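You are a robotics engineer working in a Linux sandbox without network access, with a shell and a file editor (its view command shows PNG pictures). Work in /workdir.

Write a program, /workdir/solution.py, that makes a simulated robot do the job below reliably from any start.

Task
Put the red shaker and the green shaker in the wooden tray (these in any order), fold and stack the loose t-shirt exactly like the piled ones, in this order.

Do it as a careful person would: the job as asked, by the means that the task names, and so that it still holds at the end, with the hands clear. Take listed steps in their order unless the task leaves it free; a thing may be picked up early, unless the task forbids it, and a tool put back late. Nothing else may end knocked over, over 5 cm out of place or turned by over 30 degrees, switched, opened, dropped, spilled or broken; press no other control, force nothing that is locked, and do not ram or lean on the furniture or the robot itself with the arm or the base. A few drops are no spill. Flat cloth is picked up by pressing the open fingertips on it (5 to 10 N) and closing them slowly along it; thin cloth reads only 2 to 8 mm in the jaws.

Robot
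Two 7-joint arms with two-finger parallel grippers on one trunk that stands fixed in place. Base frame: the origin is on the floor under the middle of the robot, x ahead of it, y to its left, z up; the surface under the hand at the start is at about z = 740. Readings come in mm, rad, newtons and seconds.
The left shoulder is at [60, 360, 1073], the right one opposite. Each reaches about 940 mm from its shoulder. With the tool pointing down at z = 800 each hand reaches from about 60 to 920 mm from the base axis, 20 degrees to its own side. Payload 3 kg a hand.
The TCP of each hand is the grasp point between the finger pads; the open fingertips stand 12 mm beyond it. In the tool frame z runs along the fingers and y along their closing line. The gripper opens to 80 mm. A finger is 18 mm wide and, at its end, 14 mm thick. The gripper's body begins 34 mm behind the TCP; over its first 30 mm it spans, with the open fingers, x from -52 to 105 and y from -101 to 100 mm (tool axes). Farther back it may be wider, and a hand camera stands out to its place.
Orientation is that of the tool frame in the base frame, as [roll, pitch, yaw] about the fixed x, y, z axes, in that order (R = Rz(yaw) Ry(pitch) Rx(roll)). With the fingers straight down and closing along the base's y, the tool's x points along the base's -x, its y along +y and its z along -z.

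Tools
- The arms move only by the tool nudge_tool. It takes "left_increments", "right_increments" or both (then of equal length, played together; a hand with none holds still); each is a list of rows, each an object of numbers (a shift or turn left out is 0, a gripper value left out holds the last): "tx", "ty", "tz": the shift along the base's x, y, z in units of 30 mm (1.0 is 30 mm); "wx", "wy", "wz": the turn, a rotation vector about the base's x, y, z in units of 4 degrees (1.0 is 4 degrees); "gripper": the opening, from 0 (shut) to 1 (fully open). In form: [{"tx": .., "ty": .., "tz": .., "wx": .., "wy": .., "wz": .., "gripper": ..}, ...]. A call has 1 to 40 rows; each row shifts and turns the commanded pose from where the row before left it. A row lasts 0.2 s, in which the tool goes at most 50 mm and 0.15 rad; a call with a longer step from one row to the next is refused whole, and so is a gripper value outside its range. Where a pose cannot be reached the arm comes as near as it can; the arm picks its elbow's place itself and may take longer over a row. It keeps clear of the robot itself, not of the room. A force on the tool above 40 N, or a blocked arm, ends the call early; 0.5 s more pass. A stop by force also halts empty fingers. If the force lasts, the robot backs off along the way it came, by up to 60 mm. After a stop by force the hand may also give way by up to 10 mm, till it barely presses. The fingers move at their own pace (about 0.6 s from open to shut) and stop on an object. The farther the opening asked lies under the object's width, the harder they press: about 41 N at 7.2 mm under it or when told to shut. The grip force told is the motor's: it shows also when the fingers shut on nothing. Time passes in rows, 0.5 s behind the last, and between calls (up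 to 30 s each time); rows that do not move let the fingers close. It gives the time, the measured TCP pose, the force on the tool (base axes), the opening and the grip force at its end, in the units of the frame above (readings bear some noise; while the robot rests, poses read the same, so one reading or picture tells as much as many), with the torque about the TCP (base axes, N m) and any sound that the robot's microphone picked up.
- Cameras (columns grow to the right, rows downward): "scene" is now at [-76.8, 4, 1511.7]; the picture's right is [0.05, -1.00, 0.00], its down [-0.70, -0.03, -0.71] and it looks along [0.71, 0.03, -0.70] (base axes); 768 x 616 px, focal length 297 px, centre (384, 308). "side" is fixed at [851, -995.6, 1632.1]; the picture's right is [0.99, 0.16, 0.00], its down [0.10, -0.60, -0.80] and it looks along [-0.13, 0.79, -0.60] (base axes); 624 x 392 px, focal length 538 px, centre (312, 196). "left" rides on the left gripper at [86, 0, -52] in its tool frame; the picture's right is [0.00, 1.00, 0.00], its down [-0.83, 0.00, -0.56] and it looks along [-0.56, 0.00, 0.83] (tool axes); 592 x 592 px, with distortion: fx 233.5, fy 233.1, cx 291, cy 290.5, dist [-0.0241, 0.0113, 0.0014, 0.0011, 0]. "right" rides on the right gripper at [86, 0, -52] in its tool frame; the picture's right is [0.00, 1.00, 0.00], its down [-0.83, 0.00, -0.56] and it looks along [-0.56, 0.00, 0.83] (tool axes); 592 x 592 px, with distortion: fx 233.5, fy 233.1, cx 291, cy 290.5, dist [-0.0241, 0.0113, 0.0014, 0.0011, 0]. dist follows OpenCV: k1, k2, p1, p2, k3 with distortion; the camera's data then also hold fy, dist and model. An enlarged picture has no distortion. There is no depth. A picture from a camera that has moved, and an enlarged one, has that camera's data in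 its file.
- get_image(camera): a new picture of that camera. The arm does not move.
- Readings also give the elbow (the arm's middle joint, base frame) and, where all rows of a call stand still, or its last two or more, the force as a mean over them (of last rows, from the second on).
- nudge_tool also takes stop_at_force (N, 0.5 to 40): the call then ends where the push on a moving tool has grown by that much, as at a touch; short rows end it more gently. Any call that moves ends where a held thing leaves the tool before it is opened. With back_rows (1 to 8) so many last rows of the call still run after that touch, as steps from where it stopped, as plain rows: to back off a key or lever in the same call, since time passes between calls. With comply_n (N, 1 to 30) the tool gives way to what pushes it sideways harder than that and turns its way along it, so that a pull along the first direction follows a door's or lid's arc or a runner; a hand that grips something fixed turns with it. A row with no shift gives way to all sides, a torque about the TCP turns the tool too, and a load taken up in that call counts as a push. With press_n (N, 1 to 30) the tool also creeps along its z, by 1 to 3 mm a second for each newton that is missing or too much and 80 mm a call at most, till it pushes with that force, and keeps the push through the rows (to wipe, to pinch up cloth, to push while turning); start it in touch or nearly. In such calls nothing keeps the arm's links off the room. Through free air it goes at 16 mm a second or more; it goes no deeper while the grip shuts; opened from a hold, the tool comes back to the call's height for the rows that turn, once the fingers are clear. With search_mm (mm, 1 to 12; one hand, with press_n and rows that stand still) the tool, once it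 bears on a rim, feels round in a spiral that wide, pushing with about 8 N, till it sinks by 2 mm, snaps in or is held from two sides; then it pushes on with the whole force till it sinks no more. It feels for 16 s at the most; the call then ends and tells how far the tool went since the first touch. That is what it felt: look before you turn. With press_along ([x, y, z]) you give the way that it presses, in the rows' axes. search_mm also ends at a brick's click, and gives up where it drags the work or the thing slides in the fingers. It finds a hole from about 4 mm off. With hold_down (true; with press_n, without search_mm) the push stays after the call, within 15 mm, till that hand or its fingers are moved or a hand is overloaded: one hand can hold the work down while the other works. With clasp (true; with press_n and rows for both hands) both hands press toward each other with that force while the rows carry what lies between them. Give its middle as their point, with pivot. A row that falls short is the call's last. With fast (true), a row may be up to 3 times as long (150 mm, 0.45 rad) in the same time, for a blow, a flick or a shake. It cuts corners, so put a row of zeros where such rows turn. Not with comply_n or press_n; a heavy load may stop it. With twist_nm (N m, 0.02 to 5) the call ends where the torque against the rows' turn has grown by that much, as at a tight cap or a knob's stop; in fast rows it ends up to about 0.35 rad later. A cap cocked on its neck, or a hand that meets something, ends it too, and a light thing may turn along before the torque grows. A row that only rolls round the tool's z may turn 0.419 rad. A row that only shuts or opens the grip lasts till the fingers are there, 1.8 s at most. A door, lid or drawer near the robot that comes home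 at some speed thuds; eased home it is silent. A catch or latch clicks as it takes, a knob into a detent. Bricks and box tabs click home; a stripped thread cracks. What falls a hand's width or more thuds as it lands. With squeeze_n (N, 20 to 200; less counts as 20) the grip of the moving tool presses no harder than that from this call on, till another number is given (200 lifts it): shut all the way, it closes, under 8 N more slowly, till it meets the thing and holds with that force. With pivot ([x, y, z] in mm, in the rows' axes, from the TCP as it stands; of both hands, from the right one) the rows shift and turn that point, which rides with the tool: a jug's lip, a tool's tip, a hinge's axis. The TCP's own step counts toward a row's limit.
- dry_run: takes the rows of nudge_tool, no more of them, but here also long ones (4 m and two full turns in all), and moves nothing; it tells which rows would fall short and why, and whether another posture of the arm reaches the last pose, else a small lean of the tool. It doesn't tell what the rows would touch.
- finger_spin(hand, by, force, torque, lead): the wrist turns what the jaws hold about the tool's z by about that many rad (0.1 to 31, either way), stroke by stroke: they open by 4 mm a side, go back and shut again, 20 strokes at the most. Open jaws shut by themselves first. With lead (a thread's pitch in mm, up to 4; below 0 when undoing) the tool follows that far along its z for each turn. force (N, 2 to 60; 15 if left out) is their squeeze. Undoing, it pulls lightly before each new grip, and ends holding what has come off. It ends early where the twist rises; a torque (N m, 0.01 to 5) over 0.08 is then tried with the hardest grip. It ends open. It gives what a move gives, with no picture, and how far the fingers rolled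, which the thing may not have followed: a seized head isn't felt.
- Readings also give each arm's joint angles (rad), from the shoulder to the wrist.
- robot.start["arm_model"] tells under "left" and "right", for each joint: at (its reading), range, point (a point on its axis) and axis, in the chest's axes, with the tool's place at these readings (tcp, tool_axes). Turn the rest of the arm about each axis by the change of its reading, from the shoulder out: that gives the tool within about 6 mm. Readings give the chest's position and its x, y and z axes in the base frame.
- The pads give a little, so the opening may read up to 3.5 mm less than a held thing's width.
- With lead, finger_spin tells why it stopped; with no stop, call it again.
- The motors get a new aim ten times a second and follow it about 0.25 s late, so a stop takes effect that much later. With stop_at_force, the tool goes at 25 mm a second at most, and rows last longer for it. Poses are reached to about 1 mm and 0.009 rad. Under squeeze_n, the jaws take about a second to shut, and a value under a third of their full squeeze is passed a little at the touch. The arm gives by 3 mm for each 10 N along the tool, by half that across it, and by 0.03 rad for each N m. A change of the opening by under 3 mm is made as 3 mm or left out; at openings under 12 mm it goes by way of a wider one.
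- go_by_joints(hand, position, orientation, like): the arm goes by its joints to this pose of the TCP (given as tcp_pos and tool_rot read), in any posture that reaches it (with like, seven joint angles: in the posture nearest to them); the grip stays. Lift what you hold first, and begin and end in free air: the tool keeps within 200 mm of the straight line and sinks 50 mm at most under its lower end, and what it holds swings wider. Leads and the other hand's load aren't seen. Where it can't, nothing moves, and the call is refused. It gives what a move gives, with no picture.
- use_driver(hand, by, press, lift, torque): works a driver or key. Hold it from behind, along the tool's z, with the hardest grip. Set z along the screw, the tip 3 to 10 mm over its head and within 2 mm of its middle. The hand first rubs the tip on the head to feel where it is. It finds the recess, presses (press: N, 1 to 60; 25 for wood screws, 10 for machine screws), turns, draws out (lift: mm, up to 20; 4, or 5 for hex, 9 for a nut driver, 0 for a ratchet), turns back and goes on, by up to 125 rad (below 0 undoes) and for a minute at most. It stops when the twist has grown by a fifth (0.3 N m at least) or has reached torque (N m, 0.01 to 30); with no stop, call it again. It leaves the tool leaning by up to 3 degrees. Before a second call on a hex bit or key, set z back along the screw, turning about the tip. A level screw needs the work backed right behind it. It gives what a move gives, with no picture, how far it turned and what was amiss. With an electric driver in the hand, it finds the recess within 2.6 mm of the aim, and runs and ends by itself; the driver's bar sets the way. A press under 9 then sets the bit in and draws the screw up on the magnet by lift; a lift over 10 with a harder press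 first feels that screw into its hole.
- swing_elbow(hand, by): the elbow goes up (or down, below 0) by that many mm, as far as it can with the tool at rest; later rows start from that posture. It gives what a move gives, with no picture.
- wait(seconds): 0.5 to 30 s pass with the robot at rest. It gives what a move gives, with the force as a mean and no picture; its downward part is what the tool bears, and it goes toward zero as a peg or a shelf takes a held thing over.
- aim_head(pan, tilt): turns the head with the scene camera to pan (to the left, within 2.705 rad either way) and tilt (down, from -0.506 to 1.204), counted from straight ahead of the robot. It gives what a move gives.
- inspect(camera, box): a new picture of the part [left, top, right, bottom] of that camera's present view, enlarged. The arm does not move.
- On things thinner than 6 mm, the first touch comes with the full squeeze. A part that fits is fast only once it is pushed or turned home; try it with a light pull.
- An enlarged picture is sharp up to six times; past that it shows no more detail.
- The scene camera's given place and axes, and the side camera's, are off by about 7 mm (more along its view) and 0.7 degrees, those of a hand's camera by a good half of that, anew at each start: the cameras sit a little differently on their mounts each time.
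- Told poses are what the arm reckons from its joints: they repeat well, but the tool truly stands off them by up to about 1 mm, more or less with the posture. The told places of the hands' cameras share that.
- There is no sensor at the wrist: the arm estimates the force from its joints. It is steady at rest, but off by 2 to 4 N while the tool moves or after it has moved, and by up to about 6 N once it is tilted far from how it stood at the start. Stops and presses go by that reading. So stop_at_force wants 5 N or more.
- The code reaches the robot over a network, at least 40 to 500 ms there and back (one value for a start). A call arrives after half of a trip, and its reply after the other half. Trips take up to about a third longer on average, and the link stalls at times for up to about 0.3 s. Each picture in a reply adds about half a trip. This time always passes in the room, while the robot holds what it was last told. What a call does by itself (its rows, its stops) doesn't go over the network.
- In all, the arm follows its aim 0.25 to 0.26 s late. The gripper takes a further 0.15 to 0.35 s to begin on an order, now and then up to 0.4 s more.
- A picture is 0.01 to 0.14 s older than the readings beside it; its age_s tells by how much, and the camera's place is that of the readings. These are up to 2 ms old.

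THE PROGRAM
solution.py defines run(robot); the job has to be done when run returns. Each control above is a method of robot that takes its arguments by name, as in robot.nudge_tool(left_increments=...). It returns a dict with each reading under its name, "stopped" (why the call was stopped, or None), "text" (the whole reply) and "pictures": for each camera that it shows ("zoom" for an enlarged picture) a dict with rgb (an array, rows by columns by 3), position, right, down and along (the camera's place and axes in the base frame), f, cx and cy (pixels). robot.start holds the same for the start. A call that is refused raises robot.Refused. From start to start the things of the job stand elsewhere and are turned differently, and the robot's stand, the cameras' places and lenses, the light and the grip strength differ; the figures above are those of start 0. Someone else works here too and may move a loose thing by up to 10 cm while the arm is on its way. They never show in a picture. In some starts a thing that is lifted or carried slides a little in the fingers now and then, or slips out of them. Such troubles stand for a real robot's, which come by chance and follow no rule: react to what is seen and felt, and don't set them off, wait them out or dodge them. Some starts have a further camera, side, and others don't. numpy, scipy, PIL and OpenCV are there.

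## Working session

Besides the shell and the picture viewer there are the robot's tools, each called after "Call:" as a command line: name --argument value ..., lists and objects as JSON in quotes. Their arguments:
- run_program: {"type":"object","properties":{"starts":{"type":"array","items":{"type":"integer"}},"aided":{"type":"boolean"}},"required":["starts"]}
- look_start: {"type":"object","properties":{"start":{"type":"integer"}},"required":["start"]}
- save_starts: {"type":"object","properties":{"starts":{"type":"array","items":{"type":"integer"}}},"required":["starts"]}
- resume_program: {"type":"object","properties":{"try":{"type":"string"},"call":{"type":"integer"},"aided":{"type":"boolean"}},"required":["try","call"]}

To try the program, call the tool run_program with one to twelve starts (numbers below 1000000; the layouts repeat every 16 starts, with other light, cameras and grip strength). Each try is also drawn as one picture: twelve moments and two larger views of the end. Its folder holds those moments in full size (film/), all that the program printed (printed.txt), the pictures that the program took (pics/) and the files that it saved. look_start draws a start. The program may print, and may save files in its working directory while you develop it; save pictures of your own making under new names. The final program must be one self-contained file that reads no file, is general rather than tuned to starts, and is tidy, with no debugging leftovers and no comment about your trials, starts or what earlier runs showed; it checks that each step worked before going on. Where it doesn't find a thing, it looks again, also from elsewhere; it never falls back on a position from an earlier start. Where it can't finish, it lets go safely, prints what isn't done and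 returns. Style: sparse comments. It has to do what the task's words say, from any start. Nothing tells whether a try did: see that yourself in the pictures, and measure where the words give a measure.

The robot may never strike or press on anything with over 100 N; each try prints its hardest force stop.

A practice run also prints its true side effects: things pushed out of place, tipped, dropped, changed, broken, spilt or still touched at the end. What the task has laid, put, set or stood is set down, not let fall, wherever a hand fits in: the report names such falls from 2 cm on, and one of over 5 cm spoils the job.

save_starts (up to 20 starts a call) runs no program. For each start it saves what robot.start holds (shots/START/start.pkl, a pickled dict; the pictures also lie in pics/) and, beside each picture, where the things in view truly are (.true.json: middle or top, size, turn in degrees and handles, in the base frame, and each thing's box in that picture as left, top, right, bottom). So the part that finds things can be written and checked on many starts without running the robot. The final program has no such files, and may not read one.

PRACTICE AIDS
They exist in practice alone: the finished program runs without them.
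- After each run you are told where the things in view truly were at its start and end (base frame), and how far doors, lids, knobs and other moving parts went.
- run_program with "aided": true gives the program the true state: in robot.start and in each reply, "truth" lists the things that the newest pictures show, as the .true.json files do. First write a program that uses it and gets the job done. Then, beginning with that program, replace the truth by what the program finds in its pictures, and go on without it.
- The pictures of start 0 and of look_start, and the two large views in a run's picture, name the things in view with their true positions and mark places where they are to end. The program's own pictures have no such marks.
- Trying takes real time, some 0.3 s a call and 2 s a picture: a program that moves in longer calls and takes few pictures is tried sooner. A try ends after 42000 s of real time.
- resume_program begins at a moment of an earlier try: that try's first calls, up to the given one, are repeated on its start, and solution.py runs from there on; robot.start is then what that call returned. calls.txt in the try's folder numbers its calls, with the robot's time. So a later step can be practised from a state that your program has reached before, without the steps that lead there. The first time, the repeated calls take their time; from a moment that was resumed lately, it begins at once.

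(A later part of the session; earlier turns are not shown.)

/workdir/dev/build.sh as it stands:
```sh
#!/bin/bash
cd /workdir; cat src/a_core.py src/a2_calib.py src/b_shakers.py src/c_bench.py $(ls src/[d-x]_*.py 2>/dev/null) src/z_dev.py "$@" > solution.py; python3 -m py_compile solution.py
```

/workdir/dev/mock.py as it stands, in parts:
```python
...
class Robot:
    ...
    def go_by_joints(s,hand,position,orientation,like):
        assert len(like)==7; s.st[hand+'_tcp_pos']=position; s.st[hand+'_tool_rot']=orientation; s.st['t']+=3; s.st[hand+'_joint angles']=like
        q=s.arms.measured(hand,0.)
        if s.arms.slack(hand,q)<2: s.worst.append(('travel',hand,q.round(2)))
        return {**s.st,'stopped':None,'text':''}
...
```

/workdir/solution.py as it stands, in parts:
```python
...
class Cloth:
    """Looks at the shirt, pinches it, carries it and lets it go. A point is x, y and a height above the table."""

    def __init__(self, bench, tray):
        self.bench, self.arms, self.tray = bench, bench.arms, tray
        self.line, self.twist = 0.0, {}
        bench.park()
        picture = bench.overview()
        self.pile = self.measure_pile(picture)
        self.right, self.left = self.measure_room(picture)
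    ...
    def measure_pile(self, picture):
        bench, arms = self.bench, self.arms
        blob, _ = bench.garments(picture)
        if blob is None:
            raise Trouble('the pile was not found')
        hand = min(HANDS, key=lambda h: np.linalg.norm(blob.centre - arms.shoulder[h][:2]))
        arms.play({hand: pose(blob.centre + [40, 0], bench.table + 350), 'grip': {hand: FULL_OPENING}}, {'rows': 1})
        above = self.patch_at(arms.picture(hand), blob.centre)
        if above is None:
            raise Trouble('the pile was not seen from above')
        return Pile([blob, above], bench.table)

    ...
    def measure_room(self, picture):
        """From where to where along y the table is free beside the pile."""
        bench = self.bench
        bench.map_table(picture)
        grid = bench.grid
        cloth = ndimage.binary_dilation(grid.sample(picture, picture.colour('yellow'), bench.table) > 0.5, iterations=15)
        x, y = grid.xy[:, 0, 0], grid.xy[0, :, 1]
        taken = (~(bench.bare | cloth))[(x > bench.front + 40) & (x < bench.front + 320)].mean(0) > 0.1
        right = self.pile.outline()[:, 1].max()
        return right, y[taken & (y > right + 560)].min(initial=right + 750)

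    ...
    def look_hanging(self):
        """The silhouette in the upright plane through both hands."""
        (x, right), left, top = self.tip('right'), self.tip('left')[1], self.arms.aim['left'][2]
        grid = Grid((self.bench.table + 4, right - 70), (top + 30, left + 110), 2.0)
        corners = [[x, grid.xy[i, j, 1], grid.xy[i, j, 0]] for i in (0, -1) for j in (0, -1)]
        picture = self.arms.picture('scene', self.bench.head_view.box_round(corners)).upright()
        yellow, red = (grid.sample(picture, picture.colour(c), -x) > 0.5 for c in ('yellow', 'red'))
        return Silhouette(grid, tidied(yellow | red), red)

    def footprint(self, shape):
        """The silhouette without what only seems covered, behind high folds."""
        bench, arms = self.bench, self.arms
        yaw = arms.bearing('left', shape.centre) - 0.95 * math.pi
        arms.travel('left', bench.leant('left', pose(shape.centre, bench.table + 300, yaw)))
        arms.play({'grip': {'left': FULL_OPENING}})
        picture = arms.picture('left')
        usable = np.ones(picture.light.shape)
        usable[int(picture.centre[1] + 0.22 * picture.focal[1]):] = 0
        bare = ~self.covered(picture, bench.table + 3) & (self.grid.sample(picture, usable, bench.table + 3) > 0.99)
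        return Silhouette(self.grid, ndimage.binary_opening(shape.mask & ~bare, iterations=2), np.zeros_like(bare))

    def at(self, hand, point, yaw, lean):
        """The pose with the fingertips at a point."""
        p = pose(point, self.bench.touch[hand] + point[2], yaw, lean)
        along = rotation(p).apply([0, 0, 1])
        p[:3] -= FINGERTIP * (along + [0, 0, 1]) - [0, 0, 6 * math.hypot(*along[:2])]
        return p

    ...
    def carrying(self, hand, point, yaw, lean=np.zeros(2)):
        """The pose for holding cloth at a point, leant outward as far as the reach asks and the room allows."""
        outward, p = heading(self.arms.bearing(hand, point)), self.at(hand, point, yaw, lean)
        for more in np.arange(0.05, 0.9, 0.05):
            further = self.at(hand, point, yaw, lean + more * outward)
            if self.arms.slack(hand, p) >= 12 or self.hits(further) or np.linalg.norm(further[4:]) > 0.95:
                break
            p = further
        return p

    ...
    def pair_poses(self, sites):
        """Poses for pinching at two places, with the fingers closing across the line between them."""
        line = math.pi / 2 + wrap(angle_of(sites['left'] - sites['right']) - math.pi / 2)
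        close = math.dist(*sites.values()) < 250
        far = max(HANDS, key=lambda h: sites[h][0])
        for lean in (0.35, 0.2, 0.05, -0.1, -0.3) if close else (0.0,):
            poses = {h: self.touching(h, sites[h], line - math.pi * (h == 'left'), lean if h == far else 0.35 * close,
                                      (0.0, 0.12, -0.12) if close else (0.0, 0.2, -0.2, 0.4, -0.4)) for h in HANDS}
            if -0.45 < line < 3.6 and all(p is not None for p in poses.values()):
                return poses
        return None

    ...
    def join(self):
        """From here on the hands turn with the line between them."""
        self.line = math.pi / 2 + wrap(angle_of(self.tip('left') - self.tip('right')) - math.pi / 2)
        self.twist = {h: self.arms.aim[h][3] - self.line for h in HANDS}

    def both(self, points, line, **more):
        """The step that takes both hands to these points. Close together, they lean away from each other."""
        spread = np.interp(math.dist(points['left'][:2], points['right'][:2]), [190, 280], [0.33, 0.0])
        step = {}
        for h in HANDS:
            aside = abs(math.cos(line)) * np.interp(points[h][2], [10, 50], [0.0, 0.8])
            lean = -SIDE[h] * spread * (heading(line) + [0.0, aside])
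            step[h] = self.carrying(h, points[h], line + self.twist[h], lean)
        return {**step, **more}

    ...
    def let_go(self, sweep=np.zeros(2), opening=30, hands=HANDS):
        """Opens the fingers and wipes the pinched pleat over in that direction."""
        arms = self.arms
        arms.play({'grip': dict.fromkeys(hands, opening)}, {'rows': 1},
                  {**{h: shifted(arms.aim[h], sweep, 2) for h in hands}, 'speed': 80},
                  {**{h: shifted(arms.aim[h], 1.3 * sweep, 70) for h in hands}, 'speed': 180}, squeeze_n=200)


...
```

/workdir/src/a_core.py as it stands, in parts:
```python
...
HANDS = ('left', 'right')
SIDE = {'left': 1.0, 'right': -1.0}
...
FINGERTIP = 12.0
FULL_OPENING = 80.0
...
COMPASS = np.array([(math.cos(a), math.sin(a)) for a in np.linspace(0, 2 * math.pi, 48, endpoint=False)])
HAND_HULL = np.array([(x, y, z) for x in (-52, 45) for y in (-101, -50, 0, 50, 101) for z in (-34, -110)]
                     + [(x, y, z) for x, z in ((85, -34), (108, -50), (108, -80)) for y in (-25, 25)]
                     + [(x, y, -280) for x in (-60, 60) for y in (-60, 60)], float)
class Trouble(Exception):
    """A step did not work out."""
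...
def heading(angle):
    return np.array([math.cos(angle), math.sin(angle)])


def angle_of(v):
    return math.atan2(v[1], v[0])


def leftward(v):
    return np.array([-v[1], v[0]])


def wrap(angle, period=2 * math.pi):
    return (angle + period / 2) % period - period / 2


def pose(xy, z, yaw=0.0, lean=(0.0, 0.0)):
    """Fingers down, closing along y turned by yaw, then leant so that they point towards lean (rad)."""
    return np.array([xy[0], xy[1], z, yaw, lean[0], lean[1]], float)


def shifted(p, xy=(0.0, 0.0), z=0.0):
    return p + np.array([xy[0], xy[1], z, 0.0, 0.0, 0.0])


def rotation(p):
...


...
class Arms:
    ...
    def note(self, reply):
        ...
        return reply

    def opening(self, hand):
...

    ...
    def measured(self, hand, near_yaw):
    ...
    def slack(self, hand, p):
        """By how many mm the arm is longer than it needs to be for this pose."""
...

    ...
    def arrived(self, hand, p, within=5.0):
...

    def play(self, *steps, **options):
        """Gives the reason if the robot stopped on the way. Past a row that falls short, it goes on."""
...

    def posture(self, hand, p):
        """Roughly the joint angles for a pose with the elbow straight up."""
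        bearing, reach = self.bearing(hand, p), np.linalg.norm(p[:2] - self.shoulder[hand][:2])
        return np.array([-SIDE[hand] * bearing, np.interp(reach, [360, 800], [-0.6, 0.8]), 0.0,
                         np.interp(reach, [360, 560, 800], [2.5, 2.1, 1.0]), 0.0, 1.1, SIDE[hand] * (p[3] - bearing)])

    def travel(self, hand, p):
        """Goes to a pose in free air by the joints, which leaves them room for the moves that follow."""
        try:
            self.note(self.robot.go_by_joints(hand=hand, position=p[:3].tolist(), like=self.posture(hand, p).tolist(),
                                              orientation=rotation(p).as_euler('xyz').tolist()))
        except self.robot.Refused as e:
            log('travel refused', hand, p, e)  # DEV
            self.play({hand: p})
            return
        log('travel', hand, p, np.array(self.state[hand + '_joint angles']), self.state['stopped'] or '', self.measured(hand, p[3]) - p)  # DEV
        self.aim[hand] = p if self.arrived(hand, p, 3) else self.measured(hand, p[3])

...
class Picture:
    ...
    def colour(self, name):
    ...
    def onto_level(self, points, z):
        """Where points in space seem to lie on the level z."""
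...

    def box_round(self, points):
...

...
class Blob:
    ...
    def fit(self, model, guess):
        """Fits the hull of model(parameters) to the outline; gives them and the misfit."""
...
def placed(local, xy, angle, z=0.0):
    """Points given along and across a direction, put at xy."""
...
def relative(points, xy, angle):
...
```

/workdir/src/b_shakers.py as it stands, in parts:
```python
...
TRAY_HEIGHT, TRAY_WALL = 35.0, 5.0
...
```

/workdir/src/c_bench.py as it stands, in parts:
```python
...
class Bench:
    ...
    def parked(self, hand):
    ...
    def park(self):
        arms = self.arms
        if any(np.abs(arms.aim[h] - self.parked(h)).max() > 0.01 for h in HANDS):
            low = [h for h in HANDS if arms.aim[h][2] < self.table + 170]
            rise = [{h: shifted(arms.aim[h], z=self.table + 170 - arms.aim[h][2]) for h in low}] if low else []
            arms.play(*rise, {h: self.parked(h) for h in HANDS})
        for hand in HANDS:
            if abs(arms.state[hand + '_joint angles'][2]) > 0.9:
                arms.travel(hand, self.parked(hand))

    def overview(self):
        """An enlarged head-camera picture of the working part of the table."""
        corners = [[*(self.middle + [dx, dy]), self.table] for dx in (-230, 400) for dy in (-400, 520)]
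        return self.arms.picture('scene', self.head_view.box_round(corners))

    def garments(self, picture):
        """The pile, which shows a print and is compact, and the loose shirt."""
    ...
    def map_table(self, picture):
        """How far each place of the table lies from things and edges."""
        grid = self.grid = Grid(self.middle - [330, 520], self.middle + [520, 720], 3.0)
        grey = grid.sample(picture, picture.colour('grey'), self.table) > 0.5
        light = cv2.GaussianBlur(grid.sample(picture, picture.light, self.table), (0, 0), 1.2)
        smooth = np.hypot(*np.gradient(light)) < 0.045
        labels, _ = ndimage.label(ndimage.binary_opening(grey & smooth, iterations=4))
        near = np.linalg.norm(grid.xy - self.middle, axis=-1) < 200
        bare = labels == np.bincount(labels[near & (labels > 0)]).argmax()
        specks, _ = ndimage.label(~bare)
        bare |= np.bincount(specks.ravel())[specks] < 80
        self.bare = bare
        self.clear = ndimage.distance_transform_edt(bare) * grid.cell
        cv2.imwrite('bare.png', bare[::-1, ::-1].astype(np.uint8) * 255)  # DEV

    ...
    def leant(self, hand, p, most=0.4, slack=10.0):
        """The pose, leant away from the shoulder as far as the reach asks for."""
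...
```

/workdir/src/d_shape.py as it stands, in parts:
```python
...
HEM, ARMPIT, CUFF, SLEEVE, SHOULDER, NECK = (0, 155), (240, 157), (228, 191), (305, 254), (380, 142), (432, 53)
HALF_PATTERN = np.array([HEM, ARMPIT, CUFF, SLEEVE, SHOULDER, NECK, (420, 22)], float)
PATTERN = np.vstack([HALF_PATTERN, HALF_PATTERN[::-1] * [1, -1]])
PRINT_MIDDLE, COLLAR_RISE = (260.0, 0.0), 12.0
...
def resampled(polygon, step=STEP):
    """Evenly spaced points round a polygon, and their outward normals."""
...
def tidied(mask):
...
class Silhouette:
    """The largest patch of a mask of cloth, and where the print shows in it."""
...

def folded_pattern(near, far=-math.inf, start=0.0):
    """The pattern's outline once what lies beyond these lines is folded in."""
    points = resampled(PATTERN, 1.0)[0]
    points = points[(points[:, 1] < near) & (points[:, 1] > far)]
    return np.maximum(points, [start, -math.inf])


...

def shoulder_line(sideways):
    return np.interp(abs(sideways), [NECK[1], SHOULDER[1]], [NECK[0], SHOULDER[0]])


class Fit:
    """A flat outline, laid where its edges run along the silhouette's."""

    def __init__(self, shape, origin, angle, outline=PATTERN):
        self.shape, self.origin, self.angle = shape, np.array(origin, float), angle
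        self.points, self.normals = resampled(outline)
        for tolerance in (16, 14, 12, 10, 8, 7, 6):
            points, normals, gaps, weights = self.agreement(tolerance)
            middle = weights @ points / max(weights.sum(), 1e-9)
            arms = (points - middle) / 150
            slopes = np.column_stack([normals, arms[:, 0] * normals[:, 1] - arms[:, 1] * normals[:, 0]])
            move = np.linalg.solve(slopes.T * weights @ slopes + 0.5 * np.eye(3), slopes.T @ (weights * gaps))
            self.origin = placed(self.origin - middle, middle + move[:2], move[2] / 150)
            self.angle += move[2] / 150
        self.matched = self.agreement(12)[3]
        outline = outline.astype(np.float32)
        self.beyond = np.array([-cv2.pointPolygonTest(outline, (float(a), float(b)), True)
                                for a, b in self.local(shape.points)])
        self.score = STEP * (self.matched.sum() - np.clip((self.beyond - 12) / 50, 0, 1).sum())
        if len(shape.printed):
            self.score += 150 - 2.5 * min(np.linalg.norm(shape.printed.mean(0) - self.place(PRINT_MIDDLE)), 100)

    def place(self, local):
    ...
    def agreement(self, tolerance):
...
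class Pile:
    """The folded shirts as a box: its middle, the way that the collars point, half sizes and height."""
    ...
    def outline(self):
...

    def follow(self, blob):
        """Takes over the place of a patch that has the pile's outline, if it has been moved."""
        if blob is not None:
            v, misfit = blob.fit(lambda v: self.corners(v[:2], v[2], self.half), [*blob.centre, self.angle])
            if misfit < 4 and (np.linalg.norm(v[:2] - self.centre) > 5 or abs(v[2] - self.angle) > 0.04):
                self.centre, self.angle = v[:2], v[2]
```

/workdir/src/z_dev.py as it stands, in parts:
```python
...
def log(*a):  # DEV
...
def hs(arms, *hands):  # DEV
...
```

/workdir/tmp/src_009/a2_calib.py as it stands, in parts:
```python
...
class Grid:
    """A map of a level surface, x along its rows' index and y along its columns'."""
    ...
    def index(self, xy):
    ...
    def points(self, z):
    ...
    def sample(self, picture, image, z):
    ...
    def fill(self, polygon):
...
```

View /workdir/tmp/m.png

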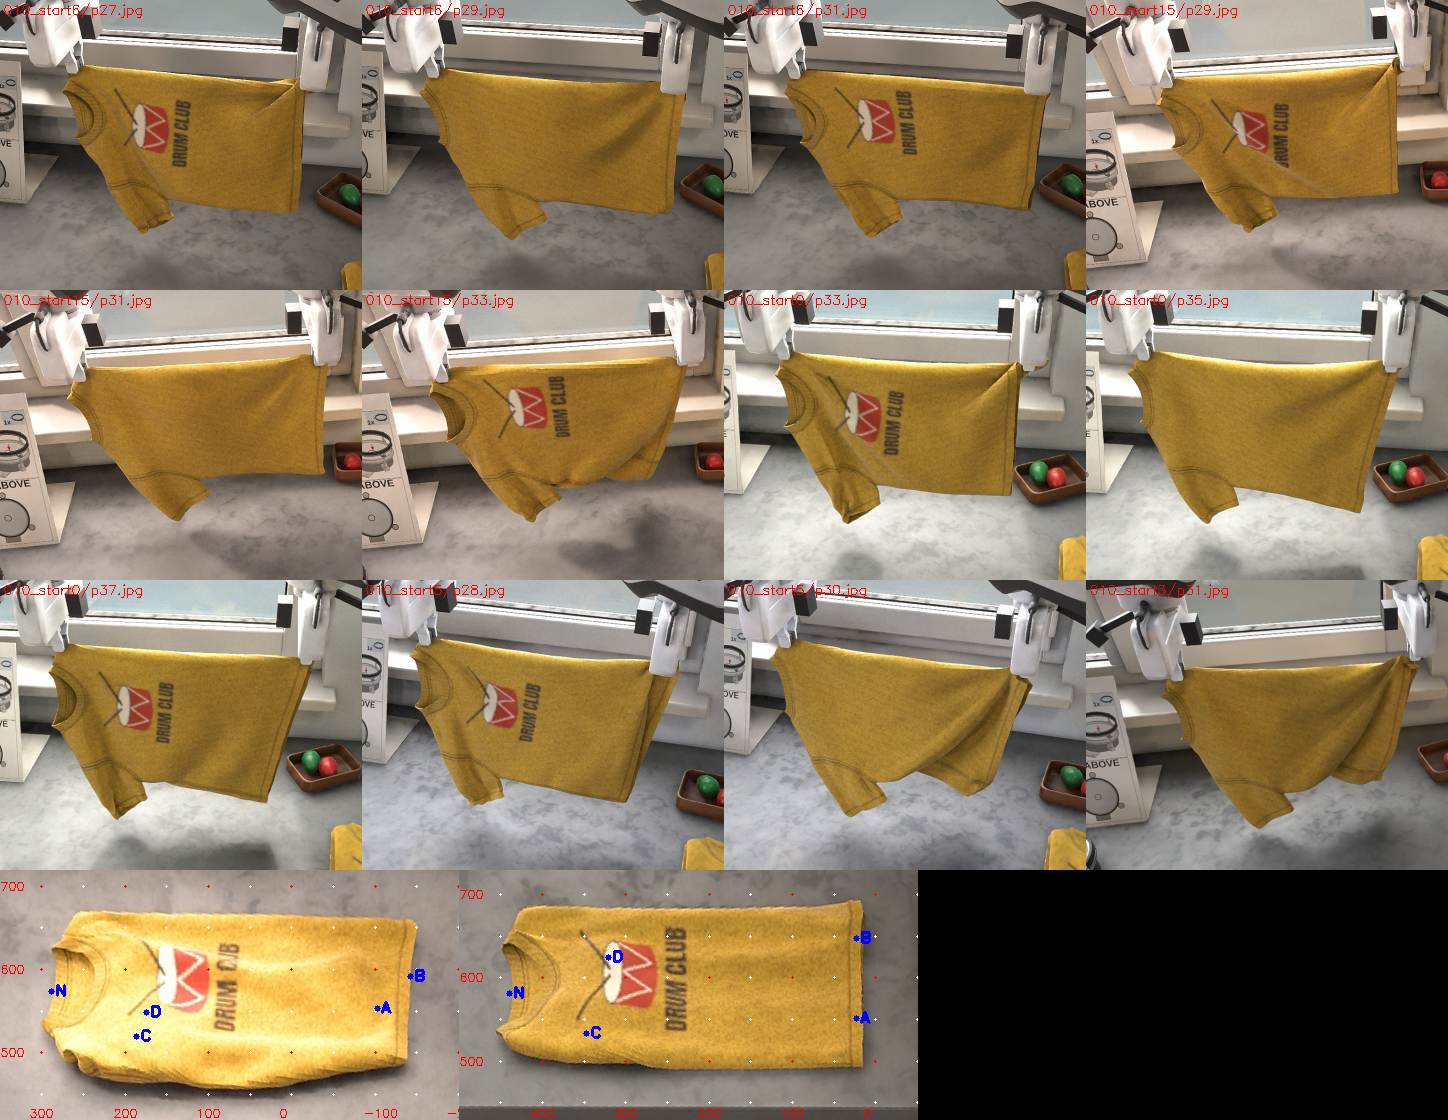

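```bash
cd /workdir; mkdir -p tmp/old010; cp src/*.py tmp/old010/; python3 - <<'EOF'
s=open('src/a_core.py').read()
old=s[s.index("    def posture(self, hand, p):"):s.index("        except self.robot.Refused as e:\n            log('travel refused'")]
new='''    def posture(self, hand, p, splay):
        """Roughly the joint angles for a pose with the elbow up, swung outward by splay."""
        bearing, reach = self.bearing(hand, p), np.linalg.norm(p[:2] - self.shoulder[hand][:2])
        upright = [-SIDE[hand] * bearing, np.interp(reach, [360, 800], [-0.6, 0.8]), 0.0,
                   np.interp(reach, [360, 560, 800], [2.5, 2.1, 1.0]), 0.0, 1.1, SIDE[hand] * (p[3] - bearing)]
        return upright + splay * np.array([1.15, 0.0, -1.0, 0.0, -0.65, 0.0, 0.55])

    def travel(self, hand, p, splay=0.0):
        """Goes to a pose in free air by the joints, which leaves them room for the moves that follow."""
        try:
            self.note(self.robot.go_by_joints(hand=hand, position=p[:3].tolist(),
                                              orientation=rotation(p).as_euler('xyz').tolist(),
                                              like=self.posture(hand, p, splay).tolist()))
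'''
s=s.replace(old,new)
open('src/a_core.py','w').write(s)

s=open('src/c_bench.py').read()
s=s.replace('''            if abs(arms.state[hand + '_joint angles'][2]) > 0.9:
                arms.travel(hand, self.parked(hand))''','''            elbow_aside = -0.9 < arms.state[hand + '_joint angles'][2] < -0.05
            if not (elbow_aside and arms.arrived(hand, self.parked(hand), 25)):
                arms.travel(hand, self.parked(hand), splay=0.35)''')
s=s.replace('''    def overview(self):
        """An enlarged head-camera picture of the working part of the table."""
        corners = [[*(self.middle + [dx, dy]), self.table] for dx in (-230, 400) for dy in (-400, 520)]''','''    def overview(self, left=520):
        """An enlarged head-camera picture of the working part of the table."""
        corners = [[*(self.middle + [dx, dy]), self.table] for dx in (-230, 400) for dy in (-400, left)]''')
s=s.replace("self.middle + [520, 720], 3.0)","self.middle + [520, 800], 3.0)")
open('src/c_bench.py','w').write(s)

s=open('src/d_shape.py').read()
old=s[s.index("def folded_pattern("):s.index("class Fit:")]
new='''def shoulder_line(sideways):
    return np.interp(abs(sideways), [NECK[1], SHOULDER[1]], [NECK[0], SHOULDER[0]])


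def folded_half(hem, shoulder):
    """Half the outline once the side is folded in, so far from the axis at the hem and at the shoulder."""
    return np.array([(0, hem), (shoulder_line(shoulder), shoulder), *HALF_PATTERN[-2:]], float)


def joined(left_half, right_half):
    return np.vstack([left_half, right_half[::-1] * [1, -1]])


'''
s=s.replace(old,new)
s=s.replace("PATTERN = np.vstack([HALF_PATTERN, HALF_PATTERN[::-1] * [1, -1]])","PATTERN = np.vstack([HALF_PATTERN, HALF_PATTERN[::-1] * [1, -1]])")
old=s[s.index("class Fit:"):s.index("            points, normals, gaps, weights = self.agreement(tolerance)")]
new='''class Fit:
    """A flat outline, or its part round a point, laid where its edges run along the silhouette's."""

    def __init__(self, shape, origin, angle, outline=PATTERN, part=None):
        self.shape, self.origin, self.angle = shape, np.array(origin, float), angle
        self.points, self.normals = resampled(outline)
        tolerances = (16, 14, 12, 10, 8, 7, 6)
        if part is not None:
            near = np.linalg.norm(self.points - part, axis=1) < 135
            self.points, self.normals, tolerances = self.points[near], self.normals[near], (32, 26, 20, *tolerances)
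        for tolerance in tolerances:
'''
s=s.replace(old,new)
old=s[s.index("    def follow(self, blob):"):]
new='''    def follow(self, blob, least=5.0):
        """Takes over the place of a patch that has the pile's outline, if it has been moved."""
        if blob is not None:
            v, misfit = blob.fit(lambda v: self.corners(v[:2], v[2], self.half), [*blob.centre, self.angle])
            log('follow', v, misfit)  # DEV
            if misfit < 4 and (np.linalg.norm(v[:2] - self.centre) > least or abs(v[2] - self.angle) > least / 120):
                self.centre, self.angle = v[:2], v[2]
'''
s=s.replace(old,new)
open('src/d_shape.py','w').write(s)
EOF
cat > src/e_cloth.py <<'EOF'


# ---------------------------------------------------------------- handling cloth

NORTH = math.pi / 2
NO_LEAN = np.zeros(2)


class Cloth:
    """Looks at the shirt, pinches it, carries it and lets it go. A point is x, y and a height above the table."""

    def __init__(self, bench, tray):
        self.bench, self.arms, self.tray = bench, bench.arms, tray
        self.line, self.twist = 0.0, {}
        self.pile = self.measure_pile()
        right, self.left = self.measure_room()
        self.grid = Grid((bench.front + 2, right - 150), (bench.back + 20, self.left + 40), 2.0)

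    def from_above(self, xy):
        """A picture from a hand's camera straight above a place."""
        arms = self.arms
        hand = min(HANDS, key=lambda h: np.linalg.norm(xy - arms.shoulder[h][:2]))
        outward = arms.bearing(hand, xy)
        p = pose(xy, self.bench.table + 380, outward - SIDE[hand] * 3.0, 0.45 * heading(outward))
        p[:3] -= rotation(p).apply(HAND_CAMERA)
        arms.travel(hand, p)
        arms.play({'grip': {hand: FULL_OPENING}})
        picture = arms.picture(hand)
        arms.travel(hand, self.bench.parked(hand), splay=0.35)
        return picture

    def measure_pile(self):
        for _ in range(3):
            self.bench.park()
            seen, _ = self.bench.garments(self.bench.overview())
            above = seen and self.patch_at(self.from_above(seen.centre), seen.centre)
            if above:
                return Pile([seen, above], self.bench.table)
        raise Trouble('the pile was not found')

    def patch_at(self, picture, xy):
        blobs = [b for b in picture.blobs(picture.colour('yellow'), self.bench.table + 35, 100)
                 if b.area > 18000 and np.linalg.norm(b.centre - xy) < 140]
        return min(blobs, key=lambda b: np.linalg.norm(b.centre - xy), default=None)

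    def measure_room(self):
        """From where to where along y the table is free beside the pile."""
        bench = self.bench
        bench.park()
        picture = bench.overview(left=720)
        bench.map_table(picture)
        grid = bench.grid
        cloth = ndimage.binary_dilation(grid.sample(picture, picture.colour('yellow'), bench.table) > 0.5, iterations=15)
        x, y = grid.xy[:, 0, 0], grid.xy[0, :, 1]
        taken = (~(bench.bare | cloth))[(x > bench.front + 40) & (x < bench.front + 320)].mean(0) > 0.1
        right = self.pile.outline()[:, 1].max()
        return right, y[taken & (y > right + 600)].min(initial=right + 750)

    def shadow(self, picture, thing, height, level):
        box = [(a, b, z) for a, b in (thing.half + 16) * [[1, 1], [1, -1], [-1, 1], [-1, -1]] for z in (0, height)]
        seen = picture.onto_level(placed(box, thing.centre, thing.angle, self.bench.table), level)
        return self.grid.fill(cv2.convexHull(seen.astype(np.float32))[:, 0])

    def head_picture(self):
        corners = [[*self.grid.xy[i, j], self.bench.table] for i in (0, -1) for j in (0, -1)]
        corners += [[*xy, self.bench.table] for xy in self.pile.centre + 190 * COMPASS]
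        return self.arms.picture('scene', self.bench.head_view.box_round(corners))

    def covered(self, picture, level):
        mask = self.grid.sample(picture, picture.colour('yellow') | picture.colour('red'), level) > 0.5
        mask &= ~self.shadow(picture, self.pile, self.pile.height + 5, level)
        mask &= ~self.shadow(picture, self.tray, TRAY_HEIGHT + 15, level)
        return tidied(mask)

    def look(self, thickness=6.0):
        self.bench.park()
        picture, level = self.head_picture(), self.bench.table + thickness / 2
        self.pile.follow(self.patch_at(picture, self.pile.centre))
        printed = self.grid.sample(picture, picture.colour('red'), level) > 0.5
        return Silhouette(self.grid, self.covered(picture, level), printed)

    def look_hanging(self):
        """The silhouette in the upright plane through both hands."""
        (x, right), left, top = self.tip('right'), self.tip('left')[1], self.arms.aim['left'][2]
        grid = Grid((self.bench.table + 4, right - 90), (top + 30, left + 70), 2.0)
        corners = [[x, grid.xy[i, j, 1], grid.xy[i, j, 0]] for i in (0, -1) for j in (0, -1)]
        picture = self.arms.picture('scene', self.bench.head_view.box_round(corners)).upright()
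        yellow, red = (grid.sample(picture, picture.colour(c), -x) > 0.5 for c in ('yellow', 'red'))
        return Silhouette(grid, tidied(yellow | red), red)

    def footprint(self, shape):
        """The silhouette without what only seems covered, behind high folds."""
        bench, arms = self.bench, self.arms
        yaw = arms.bearing('left', shape.centre) - 0.95 * math.pi
        arms.travel('left', bench.leant('left', pose(shape.centre, bench.table + 300, yaw)))
        arms.play({'grip': {'left': FULL_OPENING}})
        picture = arms.picture('left')
        usable = np.ones(picture.light.shape)
        usable[int(picture.centre[1] + 0.22 * picture.focal[1]):] = 0
        bare = ~self.covered(picture, bench.table + 3) & (self.grid.sample(picture, usable, bench.table + 3) > 0.99)
        return Silhouette(self.grid, ndimage.binary_opening(shape.mask & ~bare, iterations=2), np.zeros_like(bare))

    def at(self, hand, point, yaw, lean):
        """The pose with the fingertips at a point."""
        p = pose(point, self.bench.touch[hand] + point[2], yaw, lean)
        along = rotation(p).apply([0, 0, 1])
        p[:3] -= FINGERTIP * (along + [0, 0, 1]) - [0, 0, 6 * math.hypot(*along[:2])]
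        return p

    def tip(self, hand):
        p = self.arms.aim[hand]
        return p[:2] + FINGERTIP * rotation(p).apply([0, 0, 1])[:2]

    def span(self):
        return math.dist(self.tip('left'), self.tip('right'))

    def middle(self):
        return (self.tip('left') + self.tip('right')) / 2

    def hits(self, p):
        hull = p[:3] + rotation(p).apply(HAND_HULL)
        floor = np.where(hull[:, 0] > self.bench.front - 15, 8.0, -100.0)
        for thing, height in ((self.pile, self.pile.height + 7), (self.tray, TRAY_HEIGHT + 20)):
            floor[(np.abs(relative(hull, thing.centre, thing.angle)) < thing.half + 12).all(1)] = height
            if (np.abs(relative(p, thing.centre, thing.angle)) < thing.half + 28).all() and p[2] < self.bench.table + height:
                return True
        floor[hull[:, 1] > self.left] = 130
        floor[hull[:, 0] > self.bench.back] = 170
        return bool((hull[:, 2] < self.bench.table + floor).any())

    def carrying(self, hand, point, yaw, lean=NO_LEAN):
        """The pose for holding cloth at a point, leant outward as far as the reach asks and the room allows."""
        outward, p = heading(self.arms.bearing(hand, point)), self.at(hand, point, yaw, lean)
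        for more in np.arange(0.05, 0.9, 0.05):
            further = self.at(hand, point, yaw, lean + more * outward)
            if self.arms.slack(hand, p) >= 12 or self.hits(further) or np.linalg.norm(further[4:]) > 0.95:
                break
            p = further
        return p

    def touching(self, hand, xy, yaw, least=0.0, turns=(0.0, 0.2, -0.2, 0.4, -0.4), height=0.0):
        """A pose with both fingertips down, leant by at least so much towards the yaw; None if there is none."""
        outward = heading(self.arms.bearing(hand, xy))
        options = [(abs(turn) + 0.7 * abs(lean - least) + 3 * askew, turn, lean, askew)
                   for turn in turns for lean in np.arange(-0.6, 0.61, 0.05) for askew in (0.0, 0.08)
                   if lean > least - 0.01 or not least]
        for _, turn, lean, askew in sorted(options):
            across = leftward(heading(yaw + turn))
            p = self.at(hand, [*xy, height], yaw + turn,
                        lean * heading(yaw + turn) + askew * np.sign(across @ outward) * across)
            if self.arms.slack(hand, p) >= 8 and not self.hits(p):
                return p
        return None

    def pair_poses(self, sites):
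        """Poses for pinching at two places, with the fingers closing across the line between them."""
        line = NORTH + wrap(angle_of(sites['left'] - sites['right']) - NORTH)
        close = math.dist(*sites.values()) < 250
        turns = (0.0, 0.12, -0.12) if close else (0.0, 0.2, -0.2, 0.4, -0.4)
        poses = {h: self.touching(h, sites[h], line - math.pi * (h == 'left'), 0.35 * close, turns) for h in HANDS}
        return poses if -0.45 < line < 3.3 and all(p is not None for p in poses.values()) else None

    def pinch(self, poses, openings, thickness=None, least=0.0, press=7, strokes=1):
        """Pinches the cloth, and again more widely where less than the least thickness is caught.
        Gives the openings that took it, or None."""
        arms = self.arms
        crowded = len(poses) == 2 and math.dist(poses['left'][:2], poses['right'][:2]) < 400
        for h, p in poses.items():
            arms.travel(h, shifted(p, (0, 110 * SIDE[h] * crowded), 160))
        way = [{**{h: shifted(p, z=90) for h, p in poses.items()}, 'grip': openings}]
        hands = poses
        for retries in (2, 1, 0):
            if not self.lower(hands, way, thickness):
                return None
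            self.shut({h: openings[h] for h in hands}, press, strokes)
            hands = {h: p for h, p in poses.items() if arms.opening(h) < least}
            if not (hands and retries and self.holds(poses)):
                break
            openings = {h: min(opening + 12 * (h in hands), FULL_OPENING) for h, opening in openings.items()}
            way = [{'grip': dict.fromkeys(hands, 22)}, {h: shifted(p, z=38) for h, p in hands.items()},
                   {'grip': {h: openings[h] for h in hands}}]
        return openings if self.holds(poses) else None

    def lower(self, poses, way, thickness):
        def above(height):
            return {h: shifted(p, z=height) for h, p in poses.items()}

        if thickness is None:
            self.arms.play(*way, above(35))
            self.arms.play(above(-4), stop_at_force=6)
        else:
            self.arms.play(*way, above(thickness + 25), {**above(thickness + 1), 'speed': 60})
        log('down', hs(self.arms, *poses))  # DEV
        off = [self.arms.measured(h, 0.0) - p for h, p in poses.items()]
        return all(np.linalg.norm(d[:2]) < 7 and (thickness is None or d[2] < thickness + 12) for d in off)

    def shut(self, openings, press, strokes):
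        arms = self.arms
        closing = [{'grip': {h: max(13.0, opening * (1 - k / strokes)) for h, opening in openings.items()}}
                   for k in range(1, strokes)]
        arms.play({**{h: arms.aim[h] for h in openings}, 'rows': 4}, *closing, {'grip': dict.fromkeys(openings, 0)},
                  {'rows': 1}, press_n=press, squeeze_n=200 if closing else 60)
        log('shut', hs(arms, *openings))  # DEV

    def holds(self, hands=HANDS):
        return all(0.15 < self.arms.opening(h) < 25 for h in hands)

    def join(self):
        """From here on the hands turn with the line between them."""
        self.line = NORTH + wrap(angle_of(self.tip('left') - self.tip('right')) - NORTH)
        self.twist = {h: self.arms.aim[h][3] - self.line for h in HANDS}

    def both(self, points, line, tilt=NO_LEAN, **more):
        """The step that takes both hands to these points. Close together, they lean away from each other."""
        apart = np.interp(math.dist(points['left'][:2], points['right'][:2]), [190, 280], [0.35, 0.0]) * heading(line)
        return {**{h: self.carrying(h, points[h], line + self.twist[h], tilt - SIDE[h] * apart) for h in HANDS}, **more}

    def level(self, middle, line, span, height, **more):
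        return self.both({h: [*(middle + SIDE[h] * span / 2 * heading(line)), height] for h in HANDS}, line, **more)

    def reaches(self, step):
        return all(self.arms.slack(h, step[h]) >= 6 for h in HANDS if h in step)

    def carry(self, *steps, hands=HANDS, **options):
        """Gives whether the steps were played to their end with the cloth still held."""
        return not self.arms.play(*steps, **options) and self.holds(hands)

    def let_go(self, sweep=(0.0, 0.0), opening=30, hands=HANDS):
        """Opens the fingers and wipes the pinched pleat over in that direction."""
        arms, sweep = self.arms, np.asarray(sweep)
        arms.play({'grip': dict.fromkeys(hands, opening)}, {'rows': 1},
                  {**{h: shifted(arms.aim[h], sweep, 2) for h in hands}, 'speed': 80},
                  {**{h: shifted(arms.aim[h], 1.3 * sweep, 70) for h in hands}, 'speed': 180}, squeeze_n=200)
EOF
python3 - <<'EOF'
s=open('/workdir/src/a_core.py').read()
s=s.replace("HAND_HULL = np.array(","HAND_CAMERA = (86.0, 0.0, -52.0)\nHAND_HULL = np.array(")
open('/workdir/src/a_core.py','w').write(s)
EOF
```

```text
(no output)
```

```bash
cd /workdir && ls -la . src dev && wc -l src/*.py && cat dev/build.sh
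```

```text
.:
total 124
drwxr-xr-x 10 agent agent  4096 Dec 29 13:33 .
drwxr-xr-x 22 root  root   4096 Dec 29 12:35 ..
drwxr-xr-x  2 agent agent  4096 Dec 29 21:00 __pycache__
drwxr-xr-x  2 agent agent  4096 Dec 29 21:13 dev
drwxr-xr-x  2 agent agent  4096 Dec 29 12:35 pics
drwxr-xr-x 55 agent agent  4096 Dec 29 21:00 runs
drwxr-xr-x 18 agent agent  4096 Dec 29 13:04 shots
-rw-r--r--  1 agent agent 83038 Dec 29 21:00 solution.py
drwxr-xr-x  2 agent agent  4096 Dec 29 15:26 src
drwxr-xr-x  3 agent agent  4096 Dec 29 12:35 start0
drwxr-xr-x  5 agent agent  4096 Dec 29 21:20 tmp

dev:
total 156
drwxr-xr-x  2 agent agent 4096 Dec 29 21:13 .
drwxr-xr-x 10 agent agent 4096 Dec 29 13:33 ..
-rwxr-xr-x  1 agent agent  191 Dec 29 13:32 build.sh
-rw-r--r--  1 agent agent  852 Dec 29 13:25 cs.py
-rw-r--r--  1 agent agent 1026 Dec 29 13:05 e1.py
-rw-r--r--  1 agent agent 1149 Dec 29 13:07 e2.py
-rw-r--r--  1 agent agent 1080 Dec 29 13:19 e3.py
-rw-r--r--  1 agent agent 1043 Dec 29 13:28 e4.py
-rw-r--r--  1 agent agent  147 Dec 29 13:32 e5.py
-rw-r--r--  1 agent agent 3747 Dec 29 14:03 e6.py
-rw-r--r--  1 agent agent 1891 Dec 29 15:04 e7.py
-rw-r--r--  1 agent agent  672 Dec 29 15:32 e8.py
-rw-r--r--  1 agent agent 1105 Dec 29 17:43 e9.py
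-rwxr-xr-x  1 agent agent  393 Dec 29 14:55 lg.sh
-rw-r--r--  1 agent agent 2266 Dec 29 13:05 lib0.py
-rw-r--r--  1 agent agent 2812 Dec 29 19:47 mkresume.py
-rw-r--r--  1 agent agent 7257 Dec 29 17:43 mock.py
-rw-r--r--  1 agent agent  484 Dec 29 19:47 mockr.py
-rw-r--r--  1 agent agent  539 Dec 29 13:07 mont.py
-rw-r--r--  1 agent agent 1127 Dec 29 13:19 o1.py
-rw-r--r--  1 agent agent 1858 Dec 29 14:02 ortho.py
-rw-r--r--  1 agent agent 1142 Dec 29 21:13 pk.py
-rw-r--r--  1 agent agent 2940 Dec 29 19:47 r1.py
-rw-r--r--  1 agent agent 2574 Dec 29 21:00 r2.py
-rw-r--r--  1 agent agent 1239 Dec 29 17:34 stages.py
-rw-r--r--  1 agent agent 2312 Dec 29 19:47 state.py
-rw-r--r--  1 agent agent  671 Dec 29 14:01 t1.py
-rw-r--r--  1 agent agent 1051 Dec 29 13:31 t_cal.py
-rw-r--r--  1 agent agent  586 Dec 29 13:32 t_col.py
-rw-r--r--  1 agent agent 1176 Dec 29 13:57 t_edge.py
-rw-r--r--  1 agent agent 1894 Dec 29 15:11 t_fit.py
-rw-r--r--  1 agent agent  851 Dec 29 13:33 t_map.py
-rw-r--r--  1 agent agent 1243 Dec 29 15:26 t_pile.py
-rw-r--r--  1 agent agent 1336 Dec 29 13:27 t_sh.py
-rw-r--r--  1 agent agent  969 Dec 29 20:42 trails.py
-rw-r--r--  1 agent agent  321 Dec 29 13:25 truth.py
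-rw-r--r--  1 agent agent  926 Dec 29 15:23 x.py
-rw-r--r--  1 agent agent  749 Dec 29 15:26 xlib.py

src:
total 104
drwxr-xr-x  2 agent agent  4096 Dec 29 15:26 .
drwxr-xr-x 10 agent agent  4096 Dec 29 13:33 ..
-rw-r--r--  1 agent agent  5268 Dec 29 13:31 a2_calib.py
-rw-r--r--  1 agent agent 15737 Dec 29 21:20 a_core.py
-rw-r--r--  1 agent agent  5969 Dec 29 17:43 b_shakers.py
-rw-r--r--  1 agent agent 14278 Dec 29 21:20 c_bench.py
-rw-r--r--  1 agent agent  9497 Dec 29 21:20 d_shape.py
-rw-r--r--  1 agent agent 12561 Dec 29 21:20 e_cloth.py
-rw-r--r--  1 agent agent 14797 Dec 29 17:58 f_shirt.py
-rw-r--r--  1 agent agent  2298 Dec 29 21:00 z_dev.py
  108 src/a2_calib.py
  347 src/a_core.py
  109 src/b_shakers.py
  266 src/c_bench.py
  174 src/d_shape.py
  233 src/e_cloth.py
  247 src/f_shirt.py
   31 src/z_dev.py
 1515 total
#!/bin/bash
cd /workdir; cat src/a_core.py src/a2_calib.py src/b_shakers.py src/c_bench.py $(ls src/[d-x]_*.py 2>/dev/null) src/z_dev.py "$@" > solution.py; python3 -m py_compile solution.py
```

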